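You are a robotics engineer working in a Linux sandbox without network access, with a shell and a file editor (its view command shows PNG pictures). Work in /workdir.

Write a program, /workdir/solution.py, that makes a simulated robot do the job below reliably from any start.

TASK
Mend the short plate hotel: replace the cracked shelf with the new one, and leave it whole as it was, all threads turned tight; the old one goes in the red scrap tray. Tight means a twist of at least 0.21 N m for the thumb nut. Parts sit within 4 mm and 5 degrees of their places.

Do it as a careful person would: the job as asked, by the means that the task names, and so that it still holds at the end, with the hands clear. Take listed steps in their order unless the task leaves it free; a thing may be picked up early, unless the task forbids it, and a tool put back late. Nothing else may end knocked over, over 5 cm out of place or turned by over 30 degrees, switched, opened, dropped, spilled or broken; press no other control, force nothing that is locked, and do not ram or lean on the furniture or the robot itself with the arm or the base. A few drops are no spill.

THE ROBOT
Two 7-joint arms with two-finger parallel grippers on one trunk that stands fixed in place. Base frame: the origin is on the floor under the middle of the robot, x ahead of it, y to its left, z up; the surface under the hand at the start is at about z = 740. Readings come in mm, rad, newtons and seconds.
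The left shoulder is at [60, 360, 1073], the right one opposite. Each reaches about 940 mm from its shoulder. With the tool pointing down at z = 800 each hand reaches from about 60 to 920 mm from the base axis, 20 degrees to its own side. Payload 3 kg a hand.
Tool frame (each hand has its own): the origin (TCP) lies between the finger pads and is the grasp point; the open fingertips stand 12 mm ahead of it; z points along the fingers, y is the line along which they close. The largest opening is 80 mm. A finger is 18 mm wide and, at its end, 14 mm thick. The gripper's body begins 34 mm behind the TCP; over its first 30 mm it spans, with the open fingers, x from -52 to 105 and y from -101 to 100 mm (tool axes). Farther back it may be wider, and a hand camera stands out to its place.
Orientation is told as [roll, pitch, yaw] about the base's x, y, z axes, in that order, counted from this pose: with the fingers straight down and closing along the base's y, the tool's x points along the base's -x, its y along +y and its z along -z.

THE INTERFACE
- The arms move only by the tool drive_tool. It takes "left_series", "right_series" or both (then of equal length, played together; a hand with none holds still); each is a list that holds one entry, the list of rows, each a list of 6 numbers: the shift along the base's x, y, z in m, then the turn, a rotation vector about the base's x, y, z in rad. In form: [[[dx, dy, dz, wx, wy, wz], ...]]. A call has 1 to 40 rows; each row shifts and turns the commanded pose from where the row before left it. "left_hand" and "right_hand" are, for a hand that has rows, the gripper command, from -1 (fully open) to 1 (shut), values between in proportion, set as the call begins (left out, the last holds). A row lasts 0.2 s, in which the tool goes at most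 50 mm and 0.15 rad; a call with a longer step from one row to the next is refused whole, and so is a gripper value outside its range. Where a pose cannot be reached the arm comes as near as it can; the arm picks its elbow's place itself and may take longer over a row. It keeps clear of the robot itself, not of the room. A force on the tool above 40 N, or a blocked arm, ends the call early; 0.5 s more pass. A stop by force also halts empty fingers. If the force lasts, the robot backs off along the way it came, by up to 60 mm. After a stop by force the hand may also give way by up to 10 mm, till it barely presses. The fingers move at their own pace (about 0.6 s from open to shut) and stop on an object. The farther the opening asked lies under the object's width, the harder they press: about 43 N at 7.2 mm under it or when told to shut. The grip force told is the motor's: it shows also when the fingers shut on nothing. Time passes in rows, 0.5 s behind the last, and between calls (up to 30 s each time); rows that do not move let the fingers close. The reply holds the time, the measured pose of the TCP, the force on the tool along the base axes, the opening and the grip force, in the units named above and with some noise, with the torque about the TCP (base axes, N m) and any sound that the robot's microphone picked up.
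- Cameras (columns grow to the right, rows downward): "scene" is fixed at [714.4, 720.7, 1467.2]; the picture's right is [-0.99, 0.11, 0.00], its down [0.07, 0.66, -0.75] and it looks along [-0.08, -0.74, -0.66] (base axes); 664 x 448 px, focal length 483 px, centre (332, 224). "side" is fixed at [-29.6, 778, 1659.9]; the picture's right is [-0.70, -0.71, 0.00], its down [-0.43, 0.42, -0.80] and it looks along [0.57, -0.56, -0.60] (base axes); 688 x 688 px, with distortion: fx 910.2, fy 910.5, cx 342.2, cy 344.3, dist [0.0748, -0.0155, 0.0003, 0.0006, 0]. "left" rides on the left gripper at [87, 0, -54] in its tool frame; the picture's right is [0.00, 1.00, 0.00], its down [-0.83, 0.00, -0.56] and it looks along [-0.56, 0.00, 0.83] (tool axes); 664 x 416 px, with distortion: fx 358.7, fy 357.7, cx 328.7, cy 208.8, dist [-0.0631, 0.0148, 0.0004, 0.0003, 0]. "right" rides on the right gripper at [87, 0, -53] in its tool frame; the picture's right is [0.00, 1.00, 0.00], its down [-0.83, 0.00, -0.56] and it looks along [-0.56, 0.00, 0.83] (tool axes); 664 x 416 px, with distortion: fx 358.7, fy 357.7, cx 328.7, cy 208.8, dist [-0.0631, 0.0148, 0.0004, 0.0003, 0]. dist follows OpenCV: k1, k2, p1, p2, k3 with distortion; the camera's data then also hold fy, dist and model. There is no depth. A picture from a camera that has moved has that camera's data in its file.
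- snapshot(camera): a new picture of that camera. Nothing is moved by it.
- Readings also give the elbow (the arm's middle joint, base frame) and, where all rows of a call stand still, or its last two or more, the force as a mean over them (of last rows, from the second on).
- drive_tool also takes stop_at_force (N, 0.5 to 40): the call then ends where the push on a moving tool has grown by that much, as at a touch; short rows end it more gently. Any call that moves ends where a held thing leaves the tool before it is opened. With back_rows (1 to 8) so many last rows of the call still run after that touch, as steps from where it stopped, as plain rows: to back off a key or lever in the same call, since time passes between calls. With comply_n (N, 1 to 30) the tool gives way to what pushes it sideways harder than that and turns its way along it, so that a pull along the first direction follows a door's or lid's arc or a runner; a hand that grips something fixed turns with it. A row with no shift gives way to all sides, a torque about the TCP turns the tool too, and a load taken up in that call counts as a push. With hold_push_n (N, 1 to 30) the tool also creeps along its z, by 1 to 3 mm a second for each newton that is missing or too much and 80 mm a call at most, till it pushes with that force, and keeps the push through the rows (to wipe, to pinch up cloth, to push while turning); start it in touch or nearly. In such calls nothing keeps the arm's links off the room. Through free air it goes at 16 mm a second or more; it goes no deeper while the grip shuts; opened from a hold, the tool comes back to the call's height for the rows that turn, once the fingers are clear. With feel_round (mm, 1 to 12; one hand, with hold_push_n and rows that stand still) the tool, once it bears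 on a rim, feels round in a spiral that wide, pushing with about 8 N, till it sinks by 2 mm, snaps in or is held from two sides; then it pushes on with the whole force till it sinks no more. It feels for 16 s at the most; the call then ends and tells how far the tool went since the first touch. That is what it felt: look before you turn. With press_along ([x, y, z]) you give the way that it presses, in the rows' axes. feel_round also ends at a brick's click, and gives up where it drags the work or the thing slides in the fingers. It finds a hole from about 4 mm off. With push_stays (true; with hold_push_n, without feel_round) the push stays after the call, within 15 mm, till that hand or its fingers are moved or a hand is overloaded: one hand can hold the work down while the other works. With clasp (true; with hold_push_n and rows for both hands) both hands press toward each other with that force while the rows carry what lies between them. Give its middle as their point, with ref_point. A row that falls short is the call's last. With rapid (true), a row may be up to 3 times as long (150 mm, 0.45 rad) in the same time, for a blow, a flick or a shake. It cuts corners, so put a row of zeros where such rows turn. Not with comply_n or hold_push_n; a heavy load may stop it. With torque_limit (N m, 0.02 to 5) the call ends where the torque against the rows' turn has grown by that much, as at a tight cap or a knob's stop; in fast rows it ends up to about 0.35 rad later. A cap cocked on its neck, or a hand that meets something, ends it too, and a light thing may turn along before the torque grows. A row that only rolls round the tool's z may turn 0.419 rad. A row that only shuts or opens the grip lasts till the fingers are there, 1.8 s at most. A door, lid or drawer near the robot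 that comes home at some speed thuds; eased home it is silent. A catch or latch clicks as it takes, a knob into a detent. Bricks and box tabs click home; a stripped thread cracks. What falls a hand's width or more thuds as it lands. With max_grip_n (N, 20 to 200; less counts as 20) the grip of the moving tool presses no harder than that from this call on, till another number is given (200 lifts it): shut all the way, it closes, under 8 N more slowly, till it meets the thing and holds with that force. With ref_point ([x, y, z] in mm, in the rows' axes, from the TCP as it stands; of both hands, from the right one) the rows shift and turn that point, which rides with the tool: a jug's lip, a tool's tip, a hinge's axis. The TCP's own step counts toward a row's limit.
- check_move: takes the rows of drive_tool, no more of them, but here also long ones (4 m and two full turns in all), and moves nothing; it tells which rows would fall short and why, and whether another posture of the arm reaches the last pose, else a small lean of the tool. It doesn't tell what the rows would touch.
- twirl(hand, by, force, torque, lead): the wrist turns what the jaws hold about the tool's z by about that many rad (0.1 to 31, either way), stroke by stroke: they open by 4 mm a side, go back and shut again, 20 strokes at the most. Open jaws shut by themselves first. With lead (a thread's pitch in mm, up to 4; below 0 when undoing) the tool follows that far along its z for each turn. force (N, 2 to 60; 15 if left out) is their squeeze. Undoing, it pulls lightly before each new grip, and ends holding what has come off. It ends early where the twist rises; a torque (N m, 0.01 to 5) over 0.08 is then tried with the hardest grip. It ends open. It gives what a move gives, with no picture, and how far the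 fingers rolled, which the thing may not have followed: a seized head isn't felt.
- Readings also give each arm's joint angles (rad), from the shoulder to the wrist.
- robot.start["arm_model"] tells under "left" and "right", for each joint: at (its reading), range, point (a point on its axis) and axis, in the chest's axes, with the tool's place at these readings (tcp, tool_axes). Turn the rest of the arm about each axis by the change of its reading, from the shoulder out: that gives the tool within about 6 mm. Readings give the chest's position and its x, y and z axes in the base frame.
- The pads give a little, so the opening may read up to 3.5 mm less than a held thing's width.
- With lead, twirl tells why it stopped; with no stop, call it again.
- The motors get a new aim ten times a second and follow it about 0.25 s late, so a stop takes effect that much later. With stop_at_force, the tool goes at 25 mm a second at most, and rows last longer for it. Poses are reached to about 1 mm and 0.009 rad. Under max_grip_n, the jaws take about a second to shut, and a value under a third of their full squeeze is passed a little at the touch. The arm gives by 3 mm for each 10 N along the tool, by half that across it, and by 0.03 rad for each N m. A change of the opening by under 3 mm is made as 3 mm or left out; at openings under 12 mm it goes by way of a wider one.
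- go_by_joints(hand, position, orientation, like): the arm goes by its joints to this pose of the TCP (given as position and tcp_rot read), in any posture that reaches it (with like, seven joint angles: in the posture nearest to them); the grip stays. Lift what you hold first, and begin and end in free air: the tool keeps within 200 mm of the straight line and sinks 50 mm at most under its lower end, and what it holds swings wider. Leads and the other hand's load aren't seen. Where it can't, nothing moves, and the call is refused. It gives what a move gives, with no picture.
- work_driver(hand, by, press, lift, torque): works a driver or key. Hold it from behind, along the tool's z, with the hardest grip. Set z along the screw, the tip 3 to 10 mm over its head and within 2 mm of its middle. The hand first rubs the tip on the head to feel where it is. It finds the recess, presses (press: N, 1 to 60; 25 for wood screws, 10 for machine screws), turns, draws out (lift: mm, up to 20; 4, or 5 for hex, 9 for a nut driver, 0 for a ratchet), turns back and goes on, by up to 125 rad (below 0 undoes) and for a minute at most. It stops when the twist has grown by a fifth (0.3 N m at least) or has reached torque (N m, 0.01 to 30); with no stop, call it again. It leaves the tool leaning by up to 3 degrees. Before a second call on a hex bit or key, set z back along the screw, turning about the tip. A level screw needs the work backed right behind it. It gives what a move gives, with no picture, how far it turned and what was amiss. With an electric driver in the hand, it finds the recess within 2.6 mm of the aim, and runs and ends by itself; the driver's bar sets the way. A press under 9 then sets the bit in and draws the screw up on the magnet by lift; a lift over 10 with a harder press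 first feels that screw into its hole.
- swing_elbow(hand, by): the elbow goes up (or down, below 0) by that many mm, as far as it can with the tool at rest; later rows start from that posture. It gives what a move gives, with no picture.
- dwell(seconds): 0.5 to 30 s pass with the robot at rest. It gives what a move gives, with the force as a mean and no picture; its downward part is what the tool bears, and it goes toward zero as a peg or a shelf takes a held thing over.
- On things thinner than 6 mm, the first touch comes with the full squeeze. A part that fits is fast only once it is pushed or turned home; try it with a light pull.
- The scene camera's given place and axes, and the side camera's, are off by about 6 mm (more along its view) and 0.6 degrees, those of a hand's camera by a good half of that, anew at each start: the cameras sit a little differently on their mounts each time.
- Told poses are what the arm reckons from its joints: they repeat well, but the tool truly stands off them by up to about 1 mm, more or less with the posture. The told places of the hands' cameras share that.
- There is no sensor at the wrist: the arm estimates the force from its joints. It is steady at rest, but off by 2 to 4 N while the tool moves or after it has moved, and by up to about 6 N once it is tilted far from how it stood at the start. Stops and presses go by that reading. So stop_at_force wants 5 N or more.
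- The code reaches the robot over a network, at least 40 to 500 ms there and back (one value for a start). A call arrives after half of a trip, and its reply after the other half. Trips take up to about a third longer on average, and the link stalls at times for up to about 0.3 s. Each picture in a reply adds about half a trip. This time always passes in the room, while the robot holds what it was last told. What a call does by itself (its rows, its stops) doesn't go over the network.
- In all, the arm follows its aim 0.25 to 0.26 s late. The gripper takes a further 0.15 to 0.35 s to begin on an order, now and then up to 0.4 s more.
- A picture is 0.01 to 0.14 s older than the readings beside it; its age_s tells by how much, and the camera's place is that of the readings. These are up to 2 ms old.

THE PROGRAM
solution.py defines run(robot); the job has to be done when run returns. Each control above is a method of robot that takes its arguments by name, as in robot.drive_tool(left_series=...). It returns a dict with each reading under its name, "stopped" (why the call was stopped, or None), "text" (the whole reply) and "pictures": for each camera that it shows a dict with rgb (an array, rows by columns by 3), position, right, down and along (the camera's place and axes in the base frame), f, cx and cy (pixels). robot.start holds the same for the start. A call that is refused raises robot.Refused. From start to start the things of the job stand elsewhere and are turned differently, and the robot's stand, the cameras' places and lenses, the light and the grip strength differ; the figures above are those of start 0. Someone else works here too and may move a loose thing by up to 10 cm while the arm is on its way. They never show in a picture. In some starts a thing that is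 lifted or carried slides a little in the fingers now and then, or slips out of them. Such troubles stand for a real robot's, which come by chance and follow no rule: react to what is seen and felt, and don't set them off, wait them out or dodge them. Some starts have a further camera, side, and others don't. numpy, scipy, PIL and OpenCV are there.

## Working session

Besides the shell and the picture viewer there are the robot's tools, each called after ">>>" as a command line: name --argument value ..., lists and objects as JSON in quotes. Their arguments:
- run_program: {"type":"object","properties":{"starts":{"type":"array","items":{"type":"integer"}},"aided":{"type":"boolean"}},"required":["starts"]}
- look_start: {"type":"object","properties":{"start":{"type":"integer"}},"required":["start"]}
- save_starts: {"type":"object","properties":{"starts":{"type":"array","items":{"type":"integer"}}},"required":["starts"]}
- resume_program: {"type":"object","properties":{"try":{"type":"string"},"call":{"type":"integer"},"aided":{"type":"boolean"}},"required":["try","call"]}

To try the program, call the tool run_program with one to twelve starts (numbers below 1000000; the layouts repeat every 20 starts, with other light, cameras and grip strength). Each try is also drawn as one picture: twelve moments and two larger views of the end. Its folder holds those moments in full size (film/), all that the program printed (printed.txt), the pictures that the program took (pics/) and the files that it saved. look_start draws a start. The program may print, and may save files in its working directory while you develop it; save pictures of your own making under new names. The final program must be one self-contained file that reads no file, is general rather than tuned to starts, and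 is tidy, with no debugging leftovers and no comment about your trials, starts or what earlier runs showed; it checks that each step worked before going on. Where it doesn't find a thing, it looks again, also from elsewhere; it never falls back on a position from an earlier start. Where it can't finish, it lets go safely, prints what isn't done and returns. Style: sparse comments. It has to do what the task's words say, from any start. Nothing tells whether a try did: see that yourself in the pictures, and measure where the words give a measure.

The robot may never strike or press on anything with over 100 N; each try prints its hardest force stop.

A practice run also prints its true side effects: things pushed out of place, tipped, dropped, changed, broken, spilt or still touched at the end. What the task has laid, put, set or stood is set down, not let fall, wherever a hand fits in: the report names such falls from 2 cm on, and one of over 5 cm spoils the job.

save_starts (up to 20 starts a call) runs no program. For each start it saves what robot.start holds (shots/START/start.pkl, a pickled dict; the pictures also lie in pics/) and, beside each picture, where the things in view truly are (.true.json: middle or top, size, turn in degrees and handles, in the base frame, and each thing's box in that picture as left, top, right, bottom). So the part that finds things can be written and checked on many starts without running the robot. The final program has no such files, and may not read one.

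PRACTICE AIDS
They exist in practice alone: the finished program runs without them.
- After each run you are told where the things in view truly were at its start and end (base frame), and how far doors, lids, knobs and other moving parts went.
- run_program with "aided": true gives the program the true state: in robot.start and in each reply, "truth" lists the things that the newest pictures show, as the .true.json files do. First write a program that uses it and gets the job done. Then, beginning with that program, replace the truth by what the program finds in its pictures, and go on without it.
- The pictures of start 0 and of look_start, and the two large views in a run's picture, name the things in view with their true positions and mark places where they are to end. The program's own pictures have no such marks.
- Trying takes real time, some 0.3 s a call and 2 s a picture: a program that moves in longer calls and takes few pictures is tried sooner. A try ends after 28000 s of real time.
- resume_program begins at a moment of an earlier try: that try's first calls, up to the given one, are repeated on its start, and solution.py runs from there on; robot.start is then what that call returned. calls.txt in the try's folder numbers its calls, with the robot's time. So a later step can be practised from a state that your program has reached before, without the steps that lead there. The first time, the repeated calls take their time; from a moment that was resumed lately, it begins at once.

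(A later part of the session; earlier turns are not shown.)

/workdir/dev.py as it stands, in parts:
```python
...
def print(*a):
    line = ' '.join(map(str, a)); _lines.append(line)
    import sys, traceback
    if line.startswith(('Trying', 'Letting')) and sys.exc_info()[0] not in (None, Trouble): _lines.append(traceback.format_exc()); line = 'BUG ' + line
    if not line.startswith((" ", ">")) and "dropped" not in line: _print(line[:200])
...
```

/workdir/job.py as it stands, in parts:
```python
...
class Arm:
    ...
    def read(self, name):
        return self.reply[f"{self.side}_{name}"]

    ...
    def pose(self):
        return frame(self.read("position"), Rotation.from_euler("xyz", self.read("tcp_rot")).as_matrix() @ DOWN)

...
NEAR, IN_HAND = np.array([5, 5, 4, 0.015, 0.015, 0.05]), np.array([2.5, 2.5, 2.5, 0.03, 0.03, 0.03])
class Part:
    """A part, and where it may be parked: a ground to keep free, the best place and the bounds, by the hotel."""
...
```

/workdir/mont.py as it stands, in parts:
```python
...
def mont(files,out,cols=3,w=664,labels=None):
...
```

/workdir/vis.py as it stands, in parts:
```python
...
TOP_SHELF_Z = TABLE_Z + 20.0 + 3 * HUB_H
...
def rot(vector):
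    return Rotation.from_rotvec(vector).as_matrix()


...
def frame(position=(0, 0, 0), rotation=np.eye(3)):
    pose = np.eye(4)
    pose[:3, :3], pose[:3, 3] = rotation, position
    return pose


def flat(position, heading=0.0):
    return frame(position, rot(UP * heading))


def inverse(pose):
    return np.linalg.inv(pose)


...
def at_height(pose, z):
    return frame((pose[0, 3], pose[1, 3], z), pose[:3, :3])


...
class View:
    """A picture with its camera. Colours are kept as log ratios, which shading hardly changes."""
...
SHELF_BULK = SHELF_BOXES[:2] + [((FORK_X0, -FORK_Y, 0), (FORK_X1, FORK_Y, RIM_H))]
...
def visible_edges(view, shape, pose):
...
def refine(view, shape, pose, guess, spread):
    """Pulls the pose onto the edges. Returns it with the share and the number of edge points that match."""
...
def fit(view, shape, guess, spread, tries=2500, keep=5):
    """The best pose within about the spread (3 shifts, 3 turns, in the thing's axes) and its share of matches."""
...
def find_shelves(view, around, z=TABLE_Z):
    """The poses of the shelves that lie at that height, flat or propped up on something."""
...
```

>>> run_program --starts '[64,65,66,67,68,69,70,71]'

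```text
start 64: the program ran to its end; ended at 723 s after 242 calls; force stops 0; side effects: none; picture: runs/039_start64/film.png
truly, at the start (base frame, mm): shelf middle [575.0, -21.0, 777.0], turned -90.0 degrees; shelf middle [575.0, -21.0, 812.0], turned -90.0 degrees; new shelf middle [483.0, 268.0, 757.0], turned -144.0 degrees; shelf middle [575.0, -21.0, 882.0], turned -90.0 degrees; thumb nut middle [575.0, -105.0, 910.0], turned -90.0 degrees; cracked shelf middle [575.0, -21.0, 847.0], turned -90.0 degrees; scrap top [595.0, -310.0, 744.0], turned -90.0 degrees; red scrap tray middle [595.0, -310.0, 755.0], turned -90.0 degrees; blue well insert middle [540.0, 420.0, 753.0], turned -90.0 degrees
truly, at the end (base frame, mm): shelf middle [575.0, -21.0, 777.0], turned -90.0 degrees; shelf middle [575.0, -21.0, 812.0], turned -90.0 degrees; new shelf middle [575.0, -21.0, 847.0], turned -90.0 degrees; shelf middle [575.0, -21.0, 882.0], turned -90.0 degrees; thumb nut middle [575.0, -105.0, 910.0], turned 87.0 degrees; cracked shelf middle [597.0, -302.0, 761.0], turned -90.0 degrees; scrap top [595.0, -310.0, 744.0], turned -90.0 degrees; blue well insert middle [540.0, 420.0, 753.0], turned -90.0 degrees; green well insert middle [540.0, 492.0, 753.0], turned -90.0 degrees; red scrap tray middle [595.0, -310.0, 755.0], turned -90.0 degrees; green well insert middle [615.0, 420.0, 753.0], turned -90.0 degrees; blue well insert middle [615.0, 492.0, 753.0], turned -90.0 degrees; yellow well insert middle [615.0, 565.0, 753.0], turned -90.0 degrees; deep lid middle [725.0, 495.0, 764.0], turned -88.0 degrees
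The thumb nut withstands 0.60 N m.
The hotel is mended and the cracked shelf is in the scrap tray.

start 65: the program ran to its end; ended at 831 s after 262 calls; force stops 0; side effects: none; picture: runs/039_start65/film.png
truly, at the start (base frame, mm): shelf middle [575.0, -21.0, 777.0], turned -90.0 degrees; shelf middle [575.0, -21.0, 812.0], turned -90.0 degrees; new shelf middle [597.0, 251.0, 757.0], turned 72.0 degrees; shelf middle [575.0, -21.0, 882.0], turned -90.0 degrees; thumb nut middle [575.0, -105.0, 910.0], turned -90.0 degrees; cracked shelf middle [575.0, -21.0, 847.0], turned -90.0 degrees; scrap top [595.0, -310.0, 744.0], turned -90.0 degrees; leaflet middle [795.0, -163.0, 873.0], turned -93.0 degrees; red scrap tray middle [595.0, -310.0, 755.0], turned -90.0 degrees
truly, at the end (base frame, mm): shelf middle [575.0, -21.0, 777.0], turned -90.0 degrees; shelf middle [575.0, -21.0, 812.0], turned -90.0 degrees; new shelf middle [575.0, -21.0, 847.0], turned -90.0 degrees; shelf middle [575.0, -21.0, 882.0], turned -90.0 degrees; thumb nut middle [575.0, -105.0, 910.0], turned 129.0 degrees; cracked shelf middle [598.0, -302.0, 761.0], turned -90.0 degrees; scrap top [595.0, -310.0, 744.0], turned -90.0 degrees; blue well insert middle [540.0, 420.0, 753.0], turned -90.0 degrees; green well insert middle [540.0, 492.0, 753.0], turned -90.0 degrees; red scrap tray middle [595.0, -310.0, 755.0], turned -90.0 degrees; yellow well insert middle [540.0, 565.0, 753.0], turned -90.0 degrees; green well insert middle [615.0, 420.0, 753.0], turned -90.0 degrees; blue well insert middle [615.0, 492.0, 753.0], turned -90.0 degrees; yellow well insert middle [615.0, 565.0, 753.0], turned -90.0 degrees; leaflet middle [795.0, -163.0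, 873.0], turned -93.0 degrees; deep lid middle [725.0, 495.0, 764.0], turned -88.0 degrees
Trying to put the cracked shelf in the scrap tray: the cracked shelf is not where it was.
Trying to fit the new shelf: the new shelf slipped out of the fingers.
The thumb nut withstands 0.45 N m.
The hotel is mended and the cracked shelf is in the scrap tray.

start 66: the program ran to its end; ended at 691 s after 240 calls; force stops 0; side effects: none; picture: runs/039_start66/film.png
truly, at the start (base frame, mm): shelf middle [575.0, -21.0, 777.0], turned -90.0 degrees; shelf middle [575.0, -21.0, 812.0], turned -90.0 degrees; new shelf middle [431.0, 169.0, 757.0], turned 178.0 degrees; shelf middle [575.0, -21.0, 882.0], turned -90.0 degrees; thumb nut middle [575.0, -105.0, 910.0], turned -90.0 degrees; cracked shelf middle [575.0, -21.0, 847.0], turned -90.0 degrees; scrap top [595.0, -310.0, 744.0], turned -90.0 degrees
truly, at the end (base frame, mm): shelf middle [575.0, -21.0, 777.0], turned -90.0 degrees; shelf middle [575.0, -21.0, 812.0], turned -90.0 degrees; new shelf middle [575.0, -21.0, 847.0], turned -90.0 degrees; shelf middle [575.0, -21.0, 882.0], turned -90.0 degrees; thumb nut middle [575.0, -105.0, 910.0], turned 125.0 degrees; cracked shelf middle [598.0, -303.0, 761.0], turned -90.0 degrees; scrap top [595.0, -310.0, 744.0], turned -90.0 degrees; blue well insert middle [540.0, 420.0, 753.0], turned -90.0 degrees; green well insert middle [540.0, 492.0, 753.0], turned -90.0 degrees; red scrap tray middle [595.0, -310.0, 755.0], turned -90.0 degrees; green well insert middle [615.0, 420.0, 753.0], turned -90.0 degrees; blue well insert middle [615.0, 492.0, 753.0], turned -90.0 degrees; deep lid middle [725.0, 495.0, 764.0], turned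 -88.0 degrees
The thumb nut withstands 0.43 N m.
The hotel is mended and the cracked shelf is in the scrap tray.

start 67: the program ran to its end; ended at 770 s after 251 calls; force stops 0; side effects: none; picture: runs/039_start67/film.png
truly, at the start (base frame, mm): shelf middle [575.0, -71.0, 777.0], turned -90.0 degrees; shelf middle [575.0, -71.0, 812.0], turned -90.0 degrees; new shelf middle [576.0, 157.0, 757.0], turned 180.0 degrees; shelf middle [575.0, -71.0, 882.0], turned -90.0 degrees; thumb nut middle [575.0, -155.0, 910.0], turned -90.0 degrees; cracked shelf middle [575.0, -71.0, 847.0], turned -90.0 degrees; scrap top [595.0, -360.0, 744.0], turned -90.0 degrees; red scrap tray middle [595.0, -360.0, 755.0], turned -90.0 degrees; leaflet middle [872.0, 20.0, 873.0], turned -105.0 degrees
truly, at the end (base frame, mm): shelf middle [575.0, -71.0, 777.0], turned -90.0 degrees; shelf middle [575.0, -71.0, 812.0], turned -90.0 degrees; new shelf middle [575.0, -71.0, 847.0], turned -90.0 degrees; shelf middle [575.0, -71.0, 882.0], turned -90.0 degrees; thumb nut middle [575.0, -155.0, 910.0], turned 121.0 degrees; cracked shelf middle [597.0, -352.0, 761.0], turned -90.0 degrees; scrap top [595.0, -360.0, 744.0], turned -90.0 degrees; red scrap tray middle [595.0, -360.0, 755.0], turned -90.0 degrees
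Trying to fit the new shelf: the new shelf is not where it was.
The thumb nut withstands 0.35 N m.
The hotel is mended and the cracked shelf is in the scrap tray.

start 68: the program ran to its end; ended at 717 s after 234 calls; force stops 0; side effects: none; picture: runs/039_start68/film.png
truly, at the start (base frame, mm): shelf middle [575.0, -121.0, 777.0], turned -90.0 degrees; shelf middle [575.0, -121.0, 812.0], turned -90.0 degrees; new shelf middle [610.0, 207.0, 757.0], turned -12.0 degrees; shelf middle [575.0, -121.0, 882.0], turned -90.0 degrees; thumb nut middle [575.0, -205.0, 910.0], turned -90.0 degrees; cracked shelf middle [575.0, -121.0, 847.0], turned -90.0 degrees; scrap top [595.0, -410.0, 744.0], turned -90.0 degrees; red scrap tray middle [595.0, -410.0, 755.0], turned -90.0 degrees
truly, at the end (base frame, mm): shelf middle [575.0, -121.0, 777.0], turned -90.0 degrees; shelf middle [575.0, -121.0, 812.0], turned -90.0 degrees; new shelf middle [575.0, -121.0, 847.0], turned -90.0 degrees; shelf middle [575.0, -121.0, 882.0], turned -90.0 degrees; thumb nut middle [575.0, -205.0, 910.0], turned 87.0 degrees; cracked shelf middle [598.0, -402.0, 761.0], turned -90.0 degrees; scrap top [595.0, -410.0, 744.0], turned -90.0 degrees; blue well insert middle [540.0, 320.0, 753.0], turned -90.0 degrees; green well insert middle [540.0, 392.0, 753.0], turned -90.0 degrees; red scrap tray middle [595.0, -410.0, 755.0], turned -90.0 degrees; green well insert middle [615.0, 320.0, 753.0], turned -90.0 degrees; blue well insert middle [615.0, 392.0, 753.0], turned -90.0 degrees; deep lid middle [725.0, 395.0, 764.0], turned -88.0 degrees
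Trying to put the top shelf aside: the top shelf slipped out of the fingers.
The thumb nut withstands 0.50 N m.
The hotel is mended and the cracked shelf is in the scrap tray.

start 69: the program ran to its end; ended at 774 s after 237 calls; force stops 0; side effects: none; picture: runs/039_start69/film.png
truly, at the start (base frame, mm): shelf middle [575.0, -21.0, 777.0], turned -90.0 degrees; shelf middle [575.0, -21.0, 812.0], turned -90.0 degrees; new shelf middle [588.0, 216.0, 757.0], turned -101.0 degrees; shelf middle [575.0, -21.0, 882.0], turned -90.0 degrees; thumb nut middle [575.0, -105.0, 910.0], turned -90.0 degrees; cracked shelf middle [575.0, -21.0, 847.0], turned -90.0 degrees; scrap top [595.0, -310.0, 744.0], turned -90.0 degrees; red scrap tray middle [595.0, -310.0, 755.0], turned -90.0 degrees; leaflet middle [815.0, -131.0, 873.0], turned -96.0 degrees
truly, at the end (base frame, mm): shelf middle [575.0, -21.0, 777.0], turned -90.0 degrees; shelf middle [575.0, -21.0, 812.0], turned -90.0 degrees; new shelf middle [575.0, -21.0, 847.0], turned -90.0 degrees; shelf middle [575.0, -21.0, 882.0], turned -90.0 degrees; thumb nut middle [575.0, -105.0, 910.0], turned 111.0 degrees; cracked shelf middle [597.0, -302.0, 761.0], turned -90.0 degrees; scrap top [595.0, -310.0, 744.0], turned -90.0 degrees; red scrap tray middle [595.0, -310.0, 755.0], turned -90.0 degrees; deep lid middle [725.0, 495.0, 764.0], turned -88.0 degrees; leaflet middle [815.0, -131.0, 873.0], turned -96.0 degrees
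The thumb nut withstands 0.37 N m.
The hotel is mended and the cracked shelf is in the scrap tray.

start 70: the program ran to its end; ended at 1749 s after 352 calls; force stops 1, the hardest at 40 N; side effects: none; picture: runs/039_start70/film.png
truly, at the start (base frame, mm): shelf middle [675.0, -21.0, 777.0], turned -90.0 degrees; shelf middle [675.0, -21.0, 812.0], turned -90.0 degrees; new shelf middle [542.0, 167.0, 757.0], turned 9.0 degrees; shelf middle [675.0, -20.0, 882.0], turned -90.0 degrees; thumb nut middle [675.0, -105.0, 910.0], turned -90.0 degrees; cracked shelf middle [675.0, -21.0, 847.0], turned -90.0 degrees; scrap top [695.0, -310.0, 744.0], turned -90.0 degrees; red scrap tray middle [695.0, -310.0, 755.0], turned -90.0 degrees
truly, at the end (base frame, mm): shelf middle [675.0, -21.0, 776.0], turned -90.0 degrees; shelf middle [675.0, -21.0, 811.0], turned -90.0 degrees; new shelf middle [496.0, -32.0, 757.0], turned -91.0 degrees; shelf middle [677.0, -19.0, 885.0], turned -92.0 degrees; thumb nut middle [565.0, -400.0, 749.0], turned 88.0 degrees; cracked shelf middle [675.0, -21.0, 846.0], turned -90.0 degrees; scrap top [695.0, -310.0, 744.0], turned -90.0 degrees; red scrap tray middle [695.0, -310.0, 755.0], turned -90.0 degrees; blue well insert middle [640.0, 420.0, 753.0], turned -90.0 degrees; green well insert middle [640.0, 492.0, 753.0], turned -90.0 degrees; green well insert middle [715.0, 420.0, 753.0], turned -90.0 degrees; yellow well insert middle [640.0, 565.0, 753.0], turned -90.0 degrees; blue well insert middle [715.0, 492.0, 753.0], turned -90.0 degrees
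Trying to put the top shelf aside: the top shelf slipped out of the fingers.
Trying to put the top shelf aside: no hand can get at the top shelf.
Trying to put the top shelf aside: the top shelf is not where it was.
Trying to put the top shelf aside: the top shelf is not where it was.
Trying to put the top shelf aside: the left arm was stopped.
Trying to put the cracked shelf in the scrap tray: the cracked shelf is not where it was.
Trying to put the cracked shelf in the scrap tray: the cracked shelf is not to be seen.
Trying to put the cracked shelf in the scrap tray: the cracked shelf is not to be seen.
Trying to put the cracked shelf in the scrap tray: the cracked shelf is not to be seen.
Trying to put the cracked shelf in the scrap tray: the cracked shelf is not to be seen.
Trying to put the cracked shelf in the scrap tray: the cracked shelf is not to be seen.
Trying to put the cracked shelf in the scrap tray: the cracked shelf is not to be seen.
Trying to put the cracked shelf in the scrap tray: the cracked shelf is not to be seen.
Not done: put the cracked shelf in the scrap tray; fit the new shelf; put the top shelf back; screw the thumb nut on tight; see that the cracked shelf is still in the tray

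start 71: the program ran to its end; ended at 682 s after 235 calls; force stops 0; side effects: none; picture: runs/039_start71/film.png
truly, at the start (base frame, mm): shelf middle [575.0, -21.0, 777.0], turned -90.0 degrees; shelf middle [575.0, -21.0, 812.0], turned -90.0 degrees; new shelf middle [443.0, 220.0, 757.0], turned -155.0 degrees; shelf middle [575.0, -21.0, 882.0], turned -90.0 degrees; thumb nut middle [575.0, -105.0, 910.0], turned -90.0 degrees; cracked shelf middle [575.0, -21.0, 847.0], turned -90.0 degrees; scrap top [595.0, -310.0, 744.0], turned -90.0 degrees; blue well insert middle [540.0, 420.0, 753.0], turned -90.0 degrees
truly, at the end (base frame, mm): shelf middle [575.0, -21.0, 777.0], turned -90.0 degrees; shelf middle [575.0, -21.0, 812.0], turned -90.0 degrees; new shelf middle [575.0, -21.0, 847.0], turned -90.0 degrees; shelf middle [575.0, -21.0, 882.0], turned -90.0 degrees; thumb nut middle [575.0, -105.0, 910.0], turned 122.0 degrees; cracked shelf middle [599.0, -303.0, 761.0], turned -90.0 degrees; scrap top [595.0, -310.0, 744.0], turned -90.0 degrees; blue well insert middle [540.0, 420.0, 753.0], turned -90.0 degrees; red scrap tray middle [595.0, -310.0, 755.0], turned -90.0 degrees; green well insert middle [615.0, 420.0, 753.0], turned -90.0 degrees
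The thumb nut withstands 0.50 N m.
The hotel is mended and the cracked shelf is in the scrap tray.
```

View /workdir/runs/039_start70/film.png

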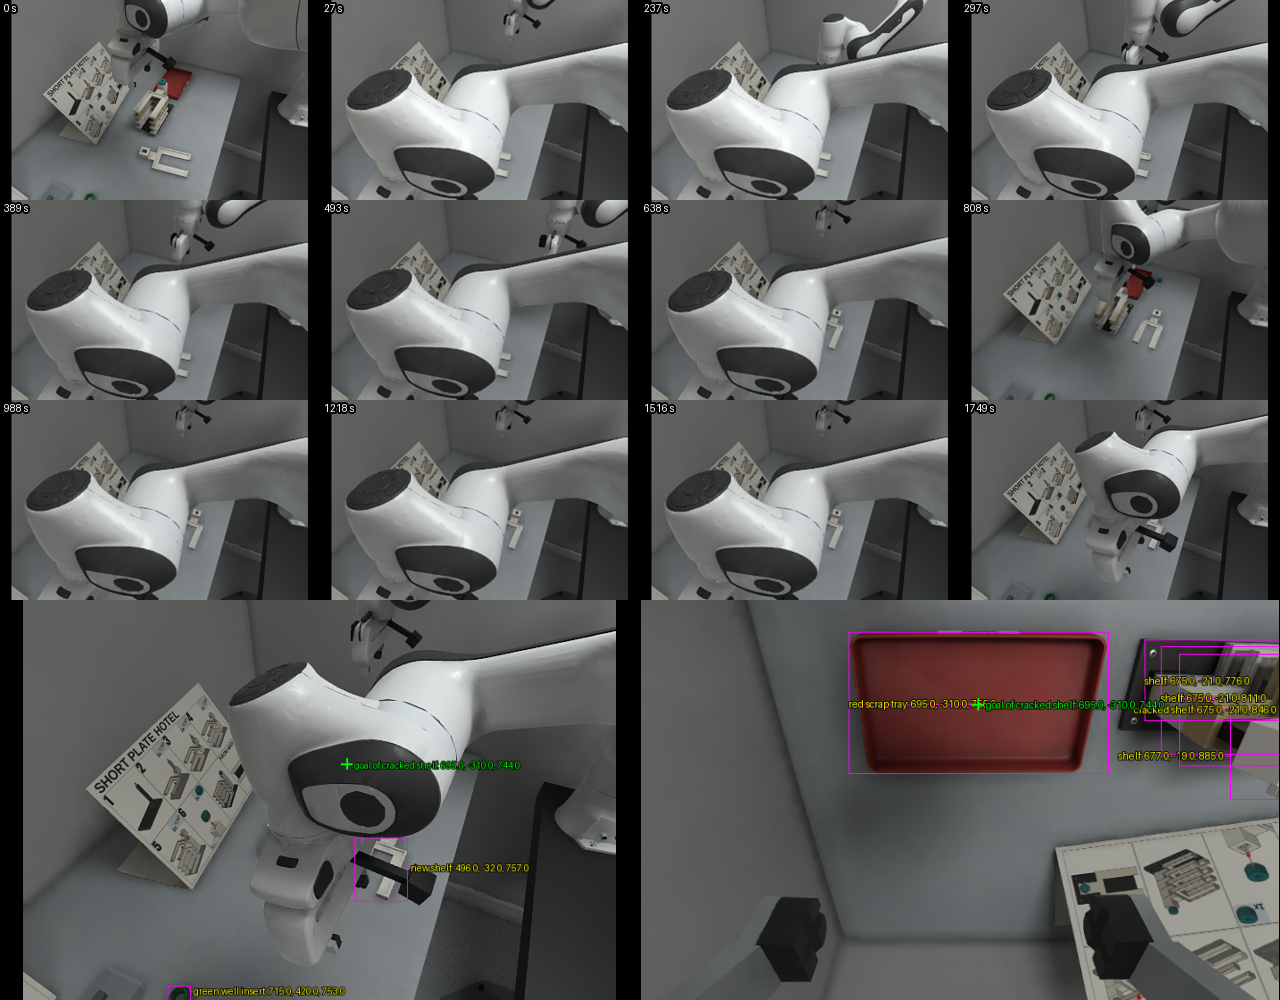

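```bash
cd /workdir && cp solution.py old/solution_039.py; head -3 runs/039_start70/calls.txt | cut -c1-200; awk '{print}' runs/039_start70/calls.txt | sed -n 60,135p | cut -c1-130; ls runs/039_start70/pics | wc -l; cat mont.py; cat t16.py
```

```text
1 0.3 s snapshot
2 3.6 s drive_tool
3 6.3 s drive_tool
60 334.7 s drive_tool
61 335.1 s snapshot
62 347.7 s drive_tool
63 350.2 s drive_tool
64 350.7 s snapshot
65 352.2 s snapshot
66 355.8 s drive_tool
67 356.2 s snapshot
68 368.1 s snapshot
69 368.7 s snapshot
70 388.7 s drive_tool
71 389.2 s snapshot
72 400.8 s drive_tool
73 403.6 s drive_tool
74 404.1 s snapshot
75 415.8 s drive_tool
76 418.6 s drive_tool
77 419.1 s snapshot
78 428.9 s drive_tool
79 429.3 s snapshot
80 430.4 s snapshot
81 433.6 s drive_tool
82 438.6 s drive_tool
83 440.1 s drive_tool
84 440.5 s snapshot
85 442.6 s drive_tool
86 447.5 s drive_tool
87 450.6 s drive_tool
88 451.0 s snapshot
89 462.9 s drive_tool
90 463.3 s snapshot
91 464.4 s snapshot
92 467.5 s drive_tool
93 470.4 s drive_tool
94 471.9 s drive_tool
95 472.4 s snapshot
96 474.4 s drive_tool
97 477.3 s drive_tool
98 480.4 s drive_tool
99 480.9 s snapshot
100 492.7 s drive_tool
101 493.1 s snapshot
102 494.0 s snapshot
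103 497.2 s drive_tool
104 500.5 s drive_tool
105 502.4 s drive_tool
106 502.8 s snapshot
107 504.5 s drive_tool
108 507.4 s drive_tool
109 509.5 s drive_tool
110 510.8 s drive_tool
111 511.3 s snapshot
112 513.9 s drive_tool
113 515.4 s drive_tool
114 517.6 s drive_tool
115 521.3 s drive_tool
116 523.8 s drive_tool
117 525.3 s drive_tool
118 526.5 s drive_tool
119 527.8 s drive_tool
120 534.4 s drive_tool
121 536.6 s drive_tool
122 538.0 s drive_tool
123 539.5 s drive_tool
124 539.9 s snapshot
125 541.6 s drive_tool
126 545.2 s drive_tool
127 545.6 s snapshot
128 547.6 s drive_tool
129 548.9 s drive_tool
130 550.9 s drive_tool
131 551.3 s snapshot
132 553.7 s drive_tool
133 559.4 s drive_tool
134 562.4 s drive_tool
135 562.8 s snapshot
266
import sys,cv2,numpy as np
def mont(files,out,cols=3,w=664,labels=None):
    ims=[]
    for i,f in enumerate(files):
        im=cv2.imread(f) if isinstance(f,str) else f
        s=w/im.shape[1]
        im=cv2.resize(im,None,fx=s,fy=s,interpolation=cv2.INTER_AREA if s<1 else cv2.INTER_CUBIC)
        lab=labels[i] if labels else (f[-28:] if isinstance(f,str) else str(i))
        cv2.putText(im,lab,(4,14),0,0.5,(0,255,255),1)
        ims.append(im)
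    h=max(i.shape[0] for i in ims)
    rows=(len(ims)+cols-1)//cols
    M=np.zeros((rows*h,cols*w,3),np.uint8)
    for i,im in enumerate(ims):
        M[(i//cols)*h:(i//cols)*h+im.shape[0],(i%cols)*w:(i%cols)*w+im.shape[1]]=im[:,:w]
    cv2.imwrite(out,M)
if __name__=='__main__':
    mont(sys.argv[4:],sys.argv[1],int(sys.argv[2]),int(sys.argv[3]))
import json,sys,numpy as np
from PIL import Image
exec(open('vis.py').read())
def load(p):
    j=json.load(open(p+'.json')); j['rgb']=np.array(Image.open(p+'.png').convert('RGB')); return View(j)
if __name__=='__main__':
    vs=[load(p) for p in sys.argv[1:3]]
    for v in vs: print(v.eye, [s.round() for s in teal_spots(v,TABLE_Z+60,2.2)])
    print([(l,p[:3,3].round()) for l,p in find_nuts(*vs)[:3]])
```

```bash
cd /workdir && sed -n 36,60p runs/039_start70/calls.txt | tr '\n' ';'; ls runs/039_start70/pics | grep png | sed -n 1,60p | tr '\n' ' '
```

```text
36 255.5 s drive_tool;37 255.9 s snapshot;38 258.1 s drive_tool;39 260.7 s drive_tool;40 261.2 s snapshot;41 264.3 s drive_tool;42 265.6 s drive_tool;43 266.0 s snapshot;44 267.7 s drive_tool;45 270.6 s drive_tool;46 272.7 s drive_tool;47 274.0 s drive_tool;48 274.5 s snapshot;49 279.1 s drive_tool;50 280.5 s drive_tool;51 282.4 s drive_tool;52 282.8 s snapshot;53 285.9 s drive_tool;54 286.3 s snapshot;55 296.8 s snapshot;56 297.5 s snapshot;57 318.9 s drive_tool;58 319.3 s snapshot;59 331.8 s drive_tool;60 334.7 s drive_tool;000_left.png 000_right.png 000_scene.png 000_side.png 001_right.png 005_right.png 007_right.png 010_right.png 013_right.png 017_right.png 019_right.png 039_right.png 043_right.png 047_right.png 050_right.png 054_right.png 059_right.png 064_right.png 066_right.png 067_scene.png 068_side.png 071_right.png 074_left.png 078_right.png 079_right.png 081_right.png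 082_scene.png 083_side.png 086_right.png 089_left.png 093_right.png 095_right.png 096_right.png 101_left.png 105_right.png 108_right.png 109_right.png 113_left.png 117_right.png 120_right.png 121_right.png 125_left.png 130_left.png 144_left.png 147_left.png 152_left.png 156_right.png 158_right.png 161_right.png 165_right.png 167_right.png 168_scene.png 169_side.png 171_right.png 175_left.png 178_right.png 182_left.png 185_right.png 188_left.png 192_right.png 
```

```bash
cd /workdir && P=runs/039_start70/pics; python3 mont.py v/m.png 3 520 $P/054_right.png $P/059_right.png $P/064_right.png $P/066_right.png $P/079_right.png $P/081_right.png $P/095_right.png $P/096_right.png $P/108_right.png
```

```text
(no output)
```

View /workdir/v/m.png

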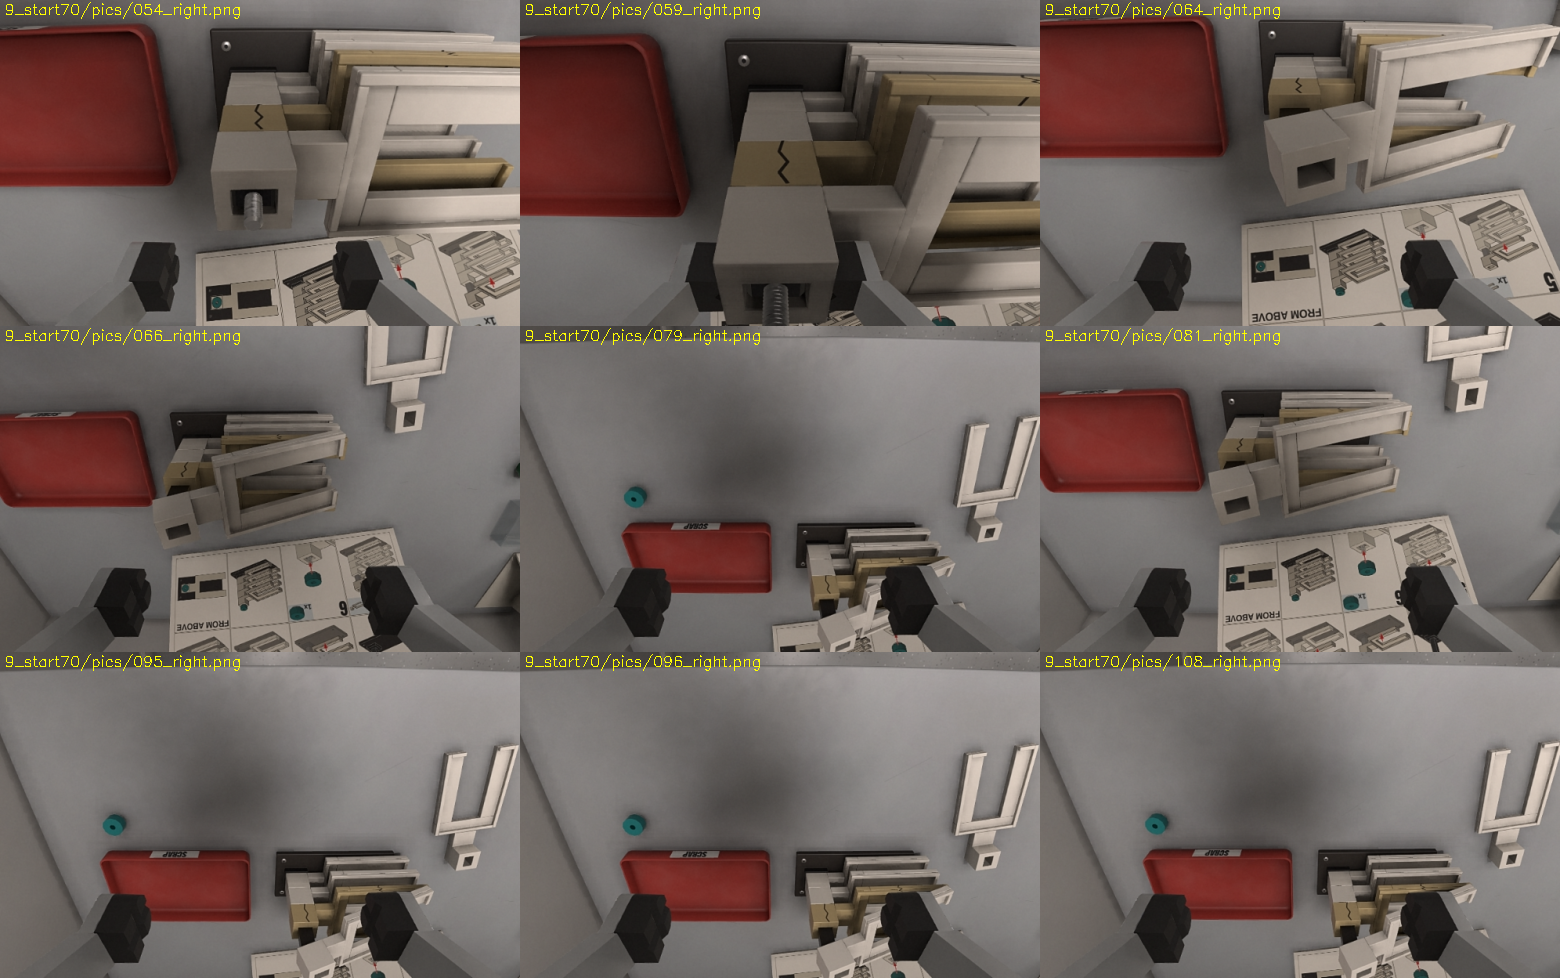

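```bash
cd /workdir && cat dev0.py && cat > t23.py <<'E'
import time,json
from PIL import Image
exec(open('vis.py').read()+open('job.py').read())
np.set_printoptions(precision=1,suppress=True,linewidth=200)
def load(p):
    j=json.load(open(p+'.json')); j['rgb']=np.array(Image.open(p+'.png').convert('RGB')); return View(j)
def show(hotel,pose):
    r=inverse(hotel)@pose
    return f"{r[:2,3]} z{pose[2,3]:.0f} ypr {Rotation.from_matrix(r[:3,:3]).as_euler('ZYX',degrees=True)}"
def draw(view,pose):
    im=np.ascontiguousarray(view.rgb[...,::-1])
    for p in visible_edges(view,shelf_shape,pose)[1]: cv2.circle(im,tuple(np.rint(p).astype(int)),1,(0,255,0),-1)
    return im
if __name__=='__main__':
    hotel=flat((675,-105,TOP_SHELF_Z),math.pi/2)
    part=Part('s',shelf_shape,SHELF_BULK,None,(0,0),(0,0),(1,1))
    for n in ('064','066','081'):
        v=load(f'runs/039_start70/pics/{n}_right')
        for z in (820,):
            t=time.time(); r=find_shelves(v,hotel[:3,3]+(0,84,0),z); print(n,'find_shelves',[show(hotel,p) for p in r],round(time.time()-t,1))
        for z in (885,900,915):
            g=at_height(hotel,z)@frame((0,0,0),rot([0,math.asin((z-843)/186),0]))
            t=time.time(); p,s=fit(v,shelf_shape,g,np.array([12,12,8,0.15,0.06,0.25]),30000,12)
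            print(n,z,show(hotel,p),round(s,2),round(time.time()-t,1))
E
python3 t23.py
```

```text
def logged(f):
    def run(robot):
        try: f(_Robot(robot))
        except Exception:
            import traceback; _lines.append(traceback.format_exc()[-400:])
        finally:
            import json; json.dump(_J, open('joints.json', 'w')); open('log.txt', 'w').write('\n'.join(_lines) + '\n')
    return run
064 find_shelves ['[234.   16.9] z815 ypr [-175.9  -19.    -3. ]'] 5.0
064 885 [-1.1  0.4] z897 ypr [ 4.2 19.   3.5] 0.85 0.7
064 900 [-1.1  0.4] z897 ypr [ 4.2 19.   3.5] 0.85 0.7
064 915 [-1.1  0.4] z897 ypr [ 4.2 19.   3.5] 0.85 0.8
066 find_shelves [] 5.5
066 885 [-1.1 -0.3] z897 ypr [ 4.2 19.   3.5] 0.82 0.7
066 900 [-1.1 -0.2] z897 ypr [ 4.2 19.   3.5] 0.82 0.6
066 915 [-1.1 -0.1] z898 ypr [ 4.1 19.1  3.5] 0.82 0.6
081 find_shelves [] 4.8
081 885 [-1.2  0.3] z897 ypr [ 4.2 18.9  3.5] 0.93 0.5
081 900 [-1.2  0.4] z897 ypr [ 4.1 19.   3.5] 0.93 0.5
081 915 [-1.2  0.5] z897 ypr [ 4.1 19.   3.5] 0.93 0.5
```

```bash
cd /workdir && cat > t24.py <<'E'
from t23 import *
from mont import mont
hotel=flat((675,-105,TOP_SHELF_Z),math.pi/2)
part=Part('s',shelf_shape,SHELF_BULK,None,(0,0),(0,0),(1,1))
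ims=[];labs=[]
for n in ('071_right','074_left','086_right','089_left','101_left','113_left','125_left','130_left'):
    v=load(f'runs/039_start70/pics/{n}')
    for z in (740,820):
        for p in find_shelves(v,hotel[:3,3]+(0,84,0),z):
            s=refine(v,shelf_shape,p,p,IN_HAND)[1]; h=refine(v,hub_shape,p,p,IN_HAND/8)[1]; nh=len(visible_edges(v,hub_shape,p)[0])
            print(n,z,show(hotel,p),f'share {s:.2f} hub {h:.2f} n {nh}')
            if p[2,3]>760: ims.append(draw(v,p)); labs.append(n)
mont(ims[:6],'v/m.png',3,520,labs)
E
python3 t24.py
```

```text
071_right 740 [283.6  51.6] z737 ypr [99.8  0.   0.4] share 0.98 hub 0.99 n 108
074_left 740 [286.4  50.1] z742 ypr [99.6  0.1 -0.1] share 0.95 hub 0.93 n 108
074_left 820 [-19.  -39.4] z844 ypr [  6.   15.6 -20.8] share 0.57 hub 0.28 n 108
086_right 740 [283.6  51.5] z738 ypr [99.8  0.   0.4] share 0.98 hub 0.99 n 108
089_left 740 [286.4  50.1] z741 ypr [99.6  0.1 -0.1] share 0.94 hub 0.91 n 108
089_left 820 [-19.8 -40.1] z844 ypr [  6.1  15.5 -21.5] share 0.55 hub 0.25 n 108
101_left 740 [286.4  50.3] z742 ypr [99.6 -0.2 -0.1] share 0.87 hub 0.83 n 108
125_left 740 [286.8  50. ] z741 ypr [99.6 -0.1  0.2] share 0.88 hub 0.88 n 108
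130_left 740 [287.   48.7] z741 ypr [99.6 -0.   0.2] share 0.68 hub 0.67 n 85
```

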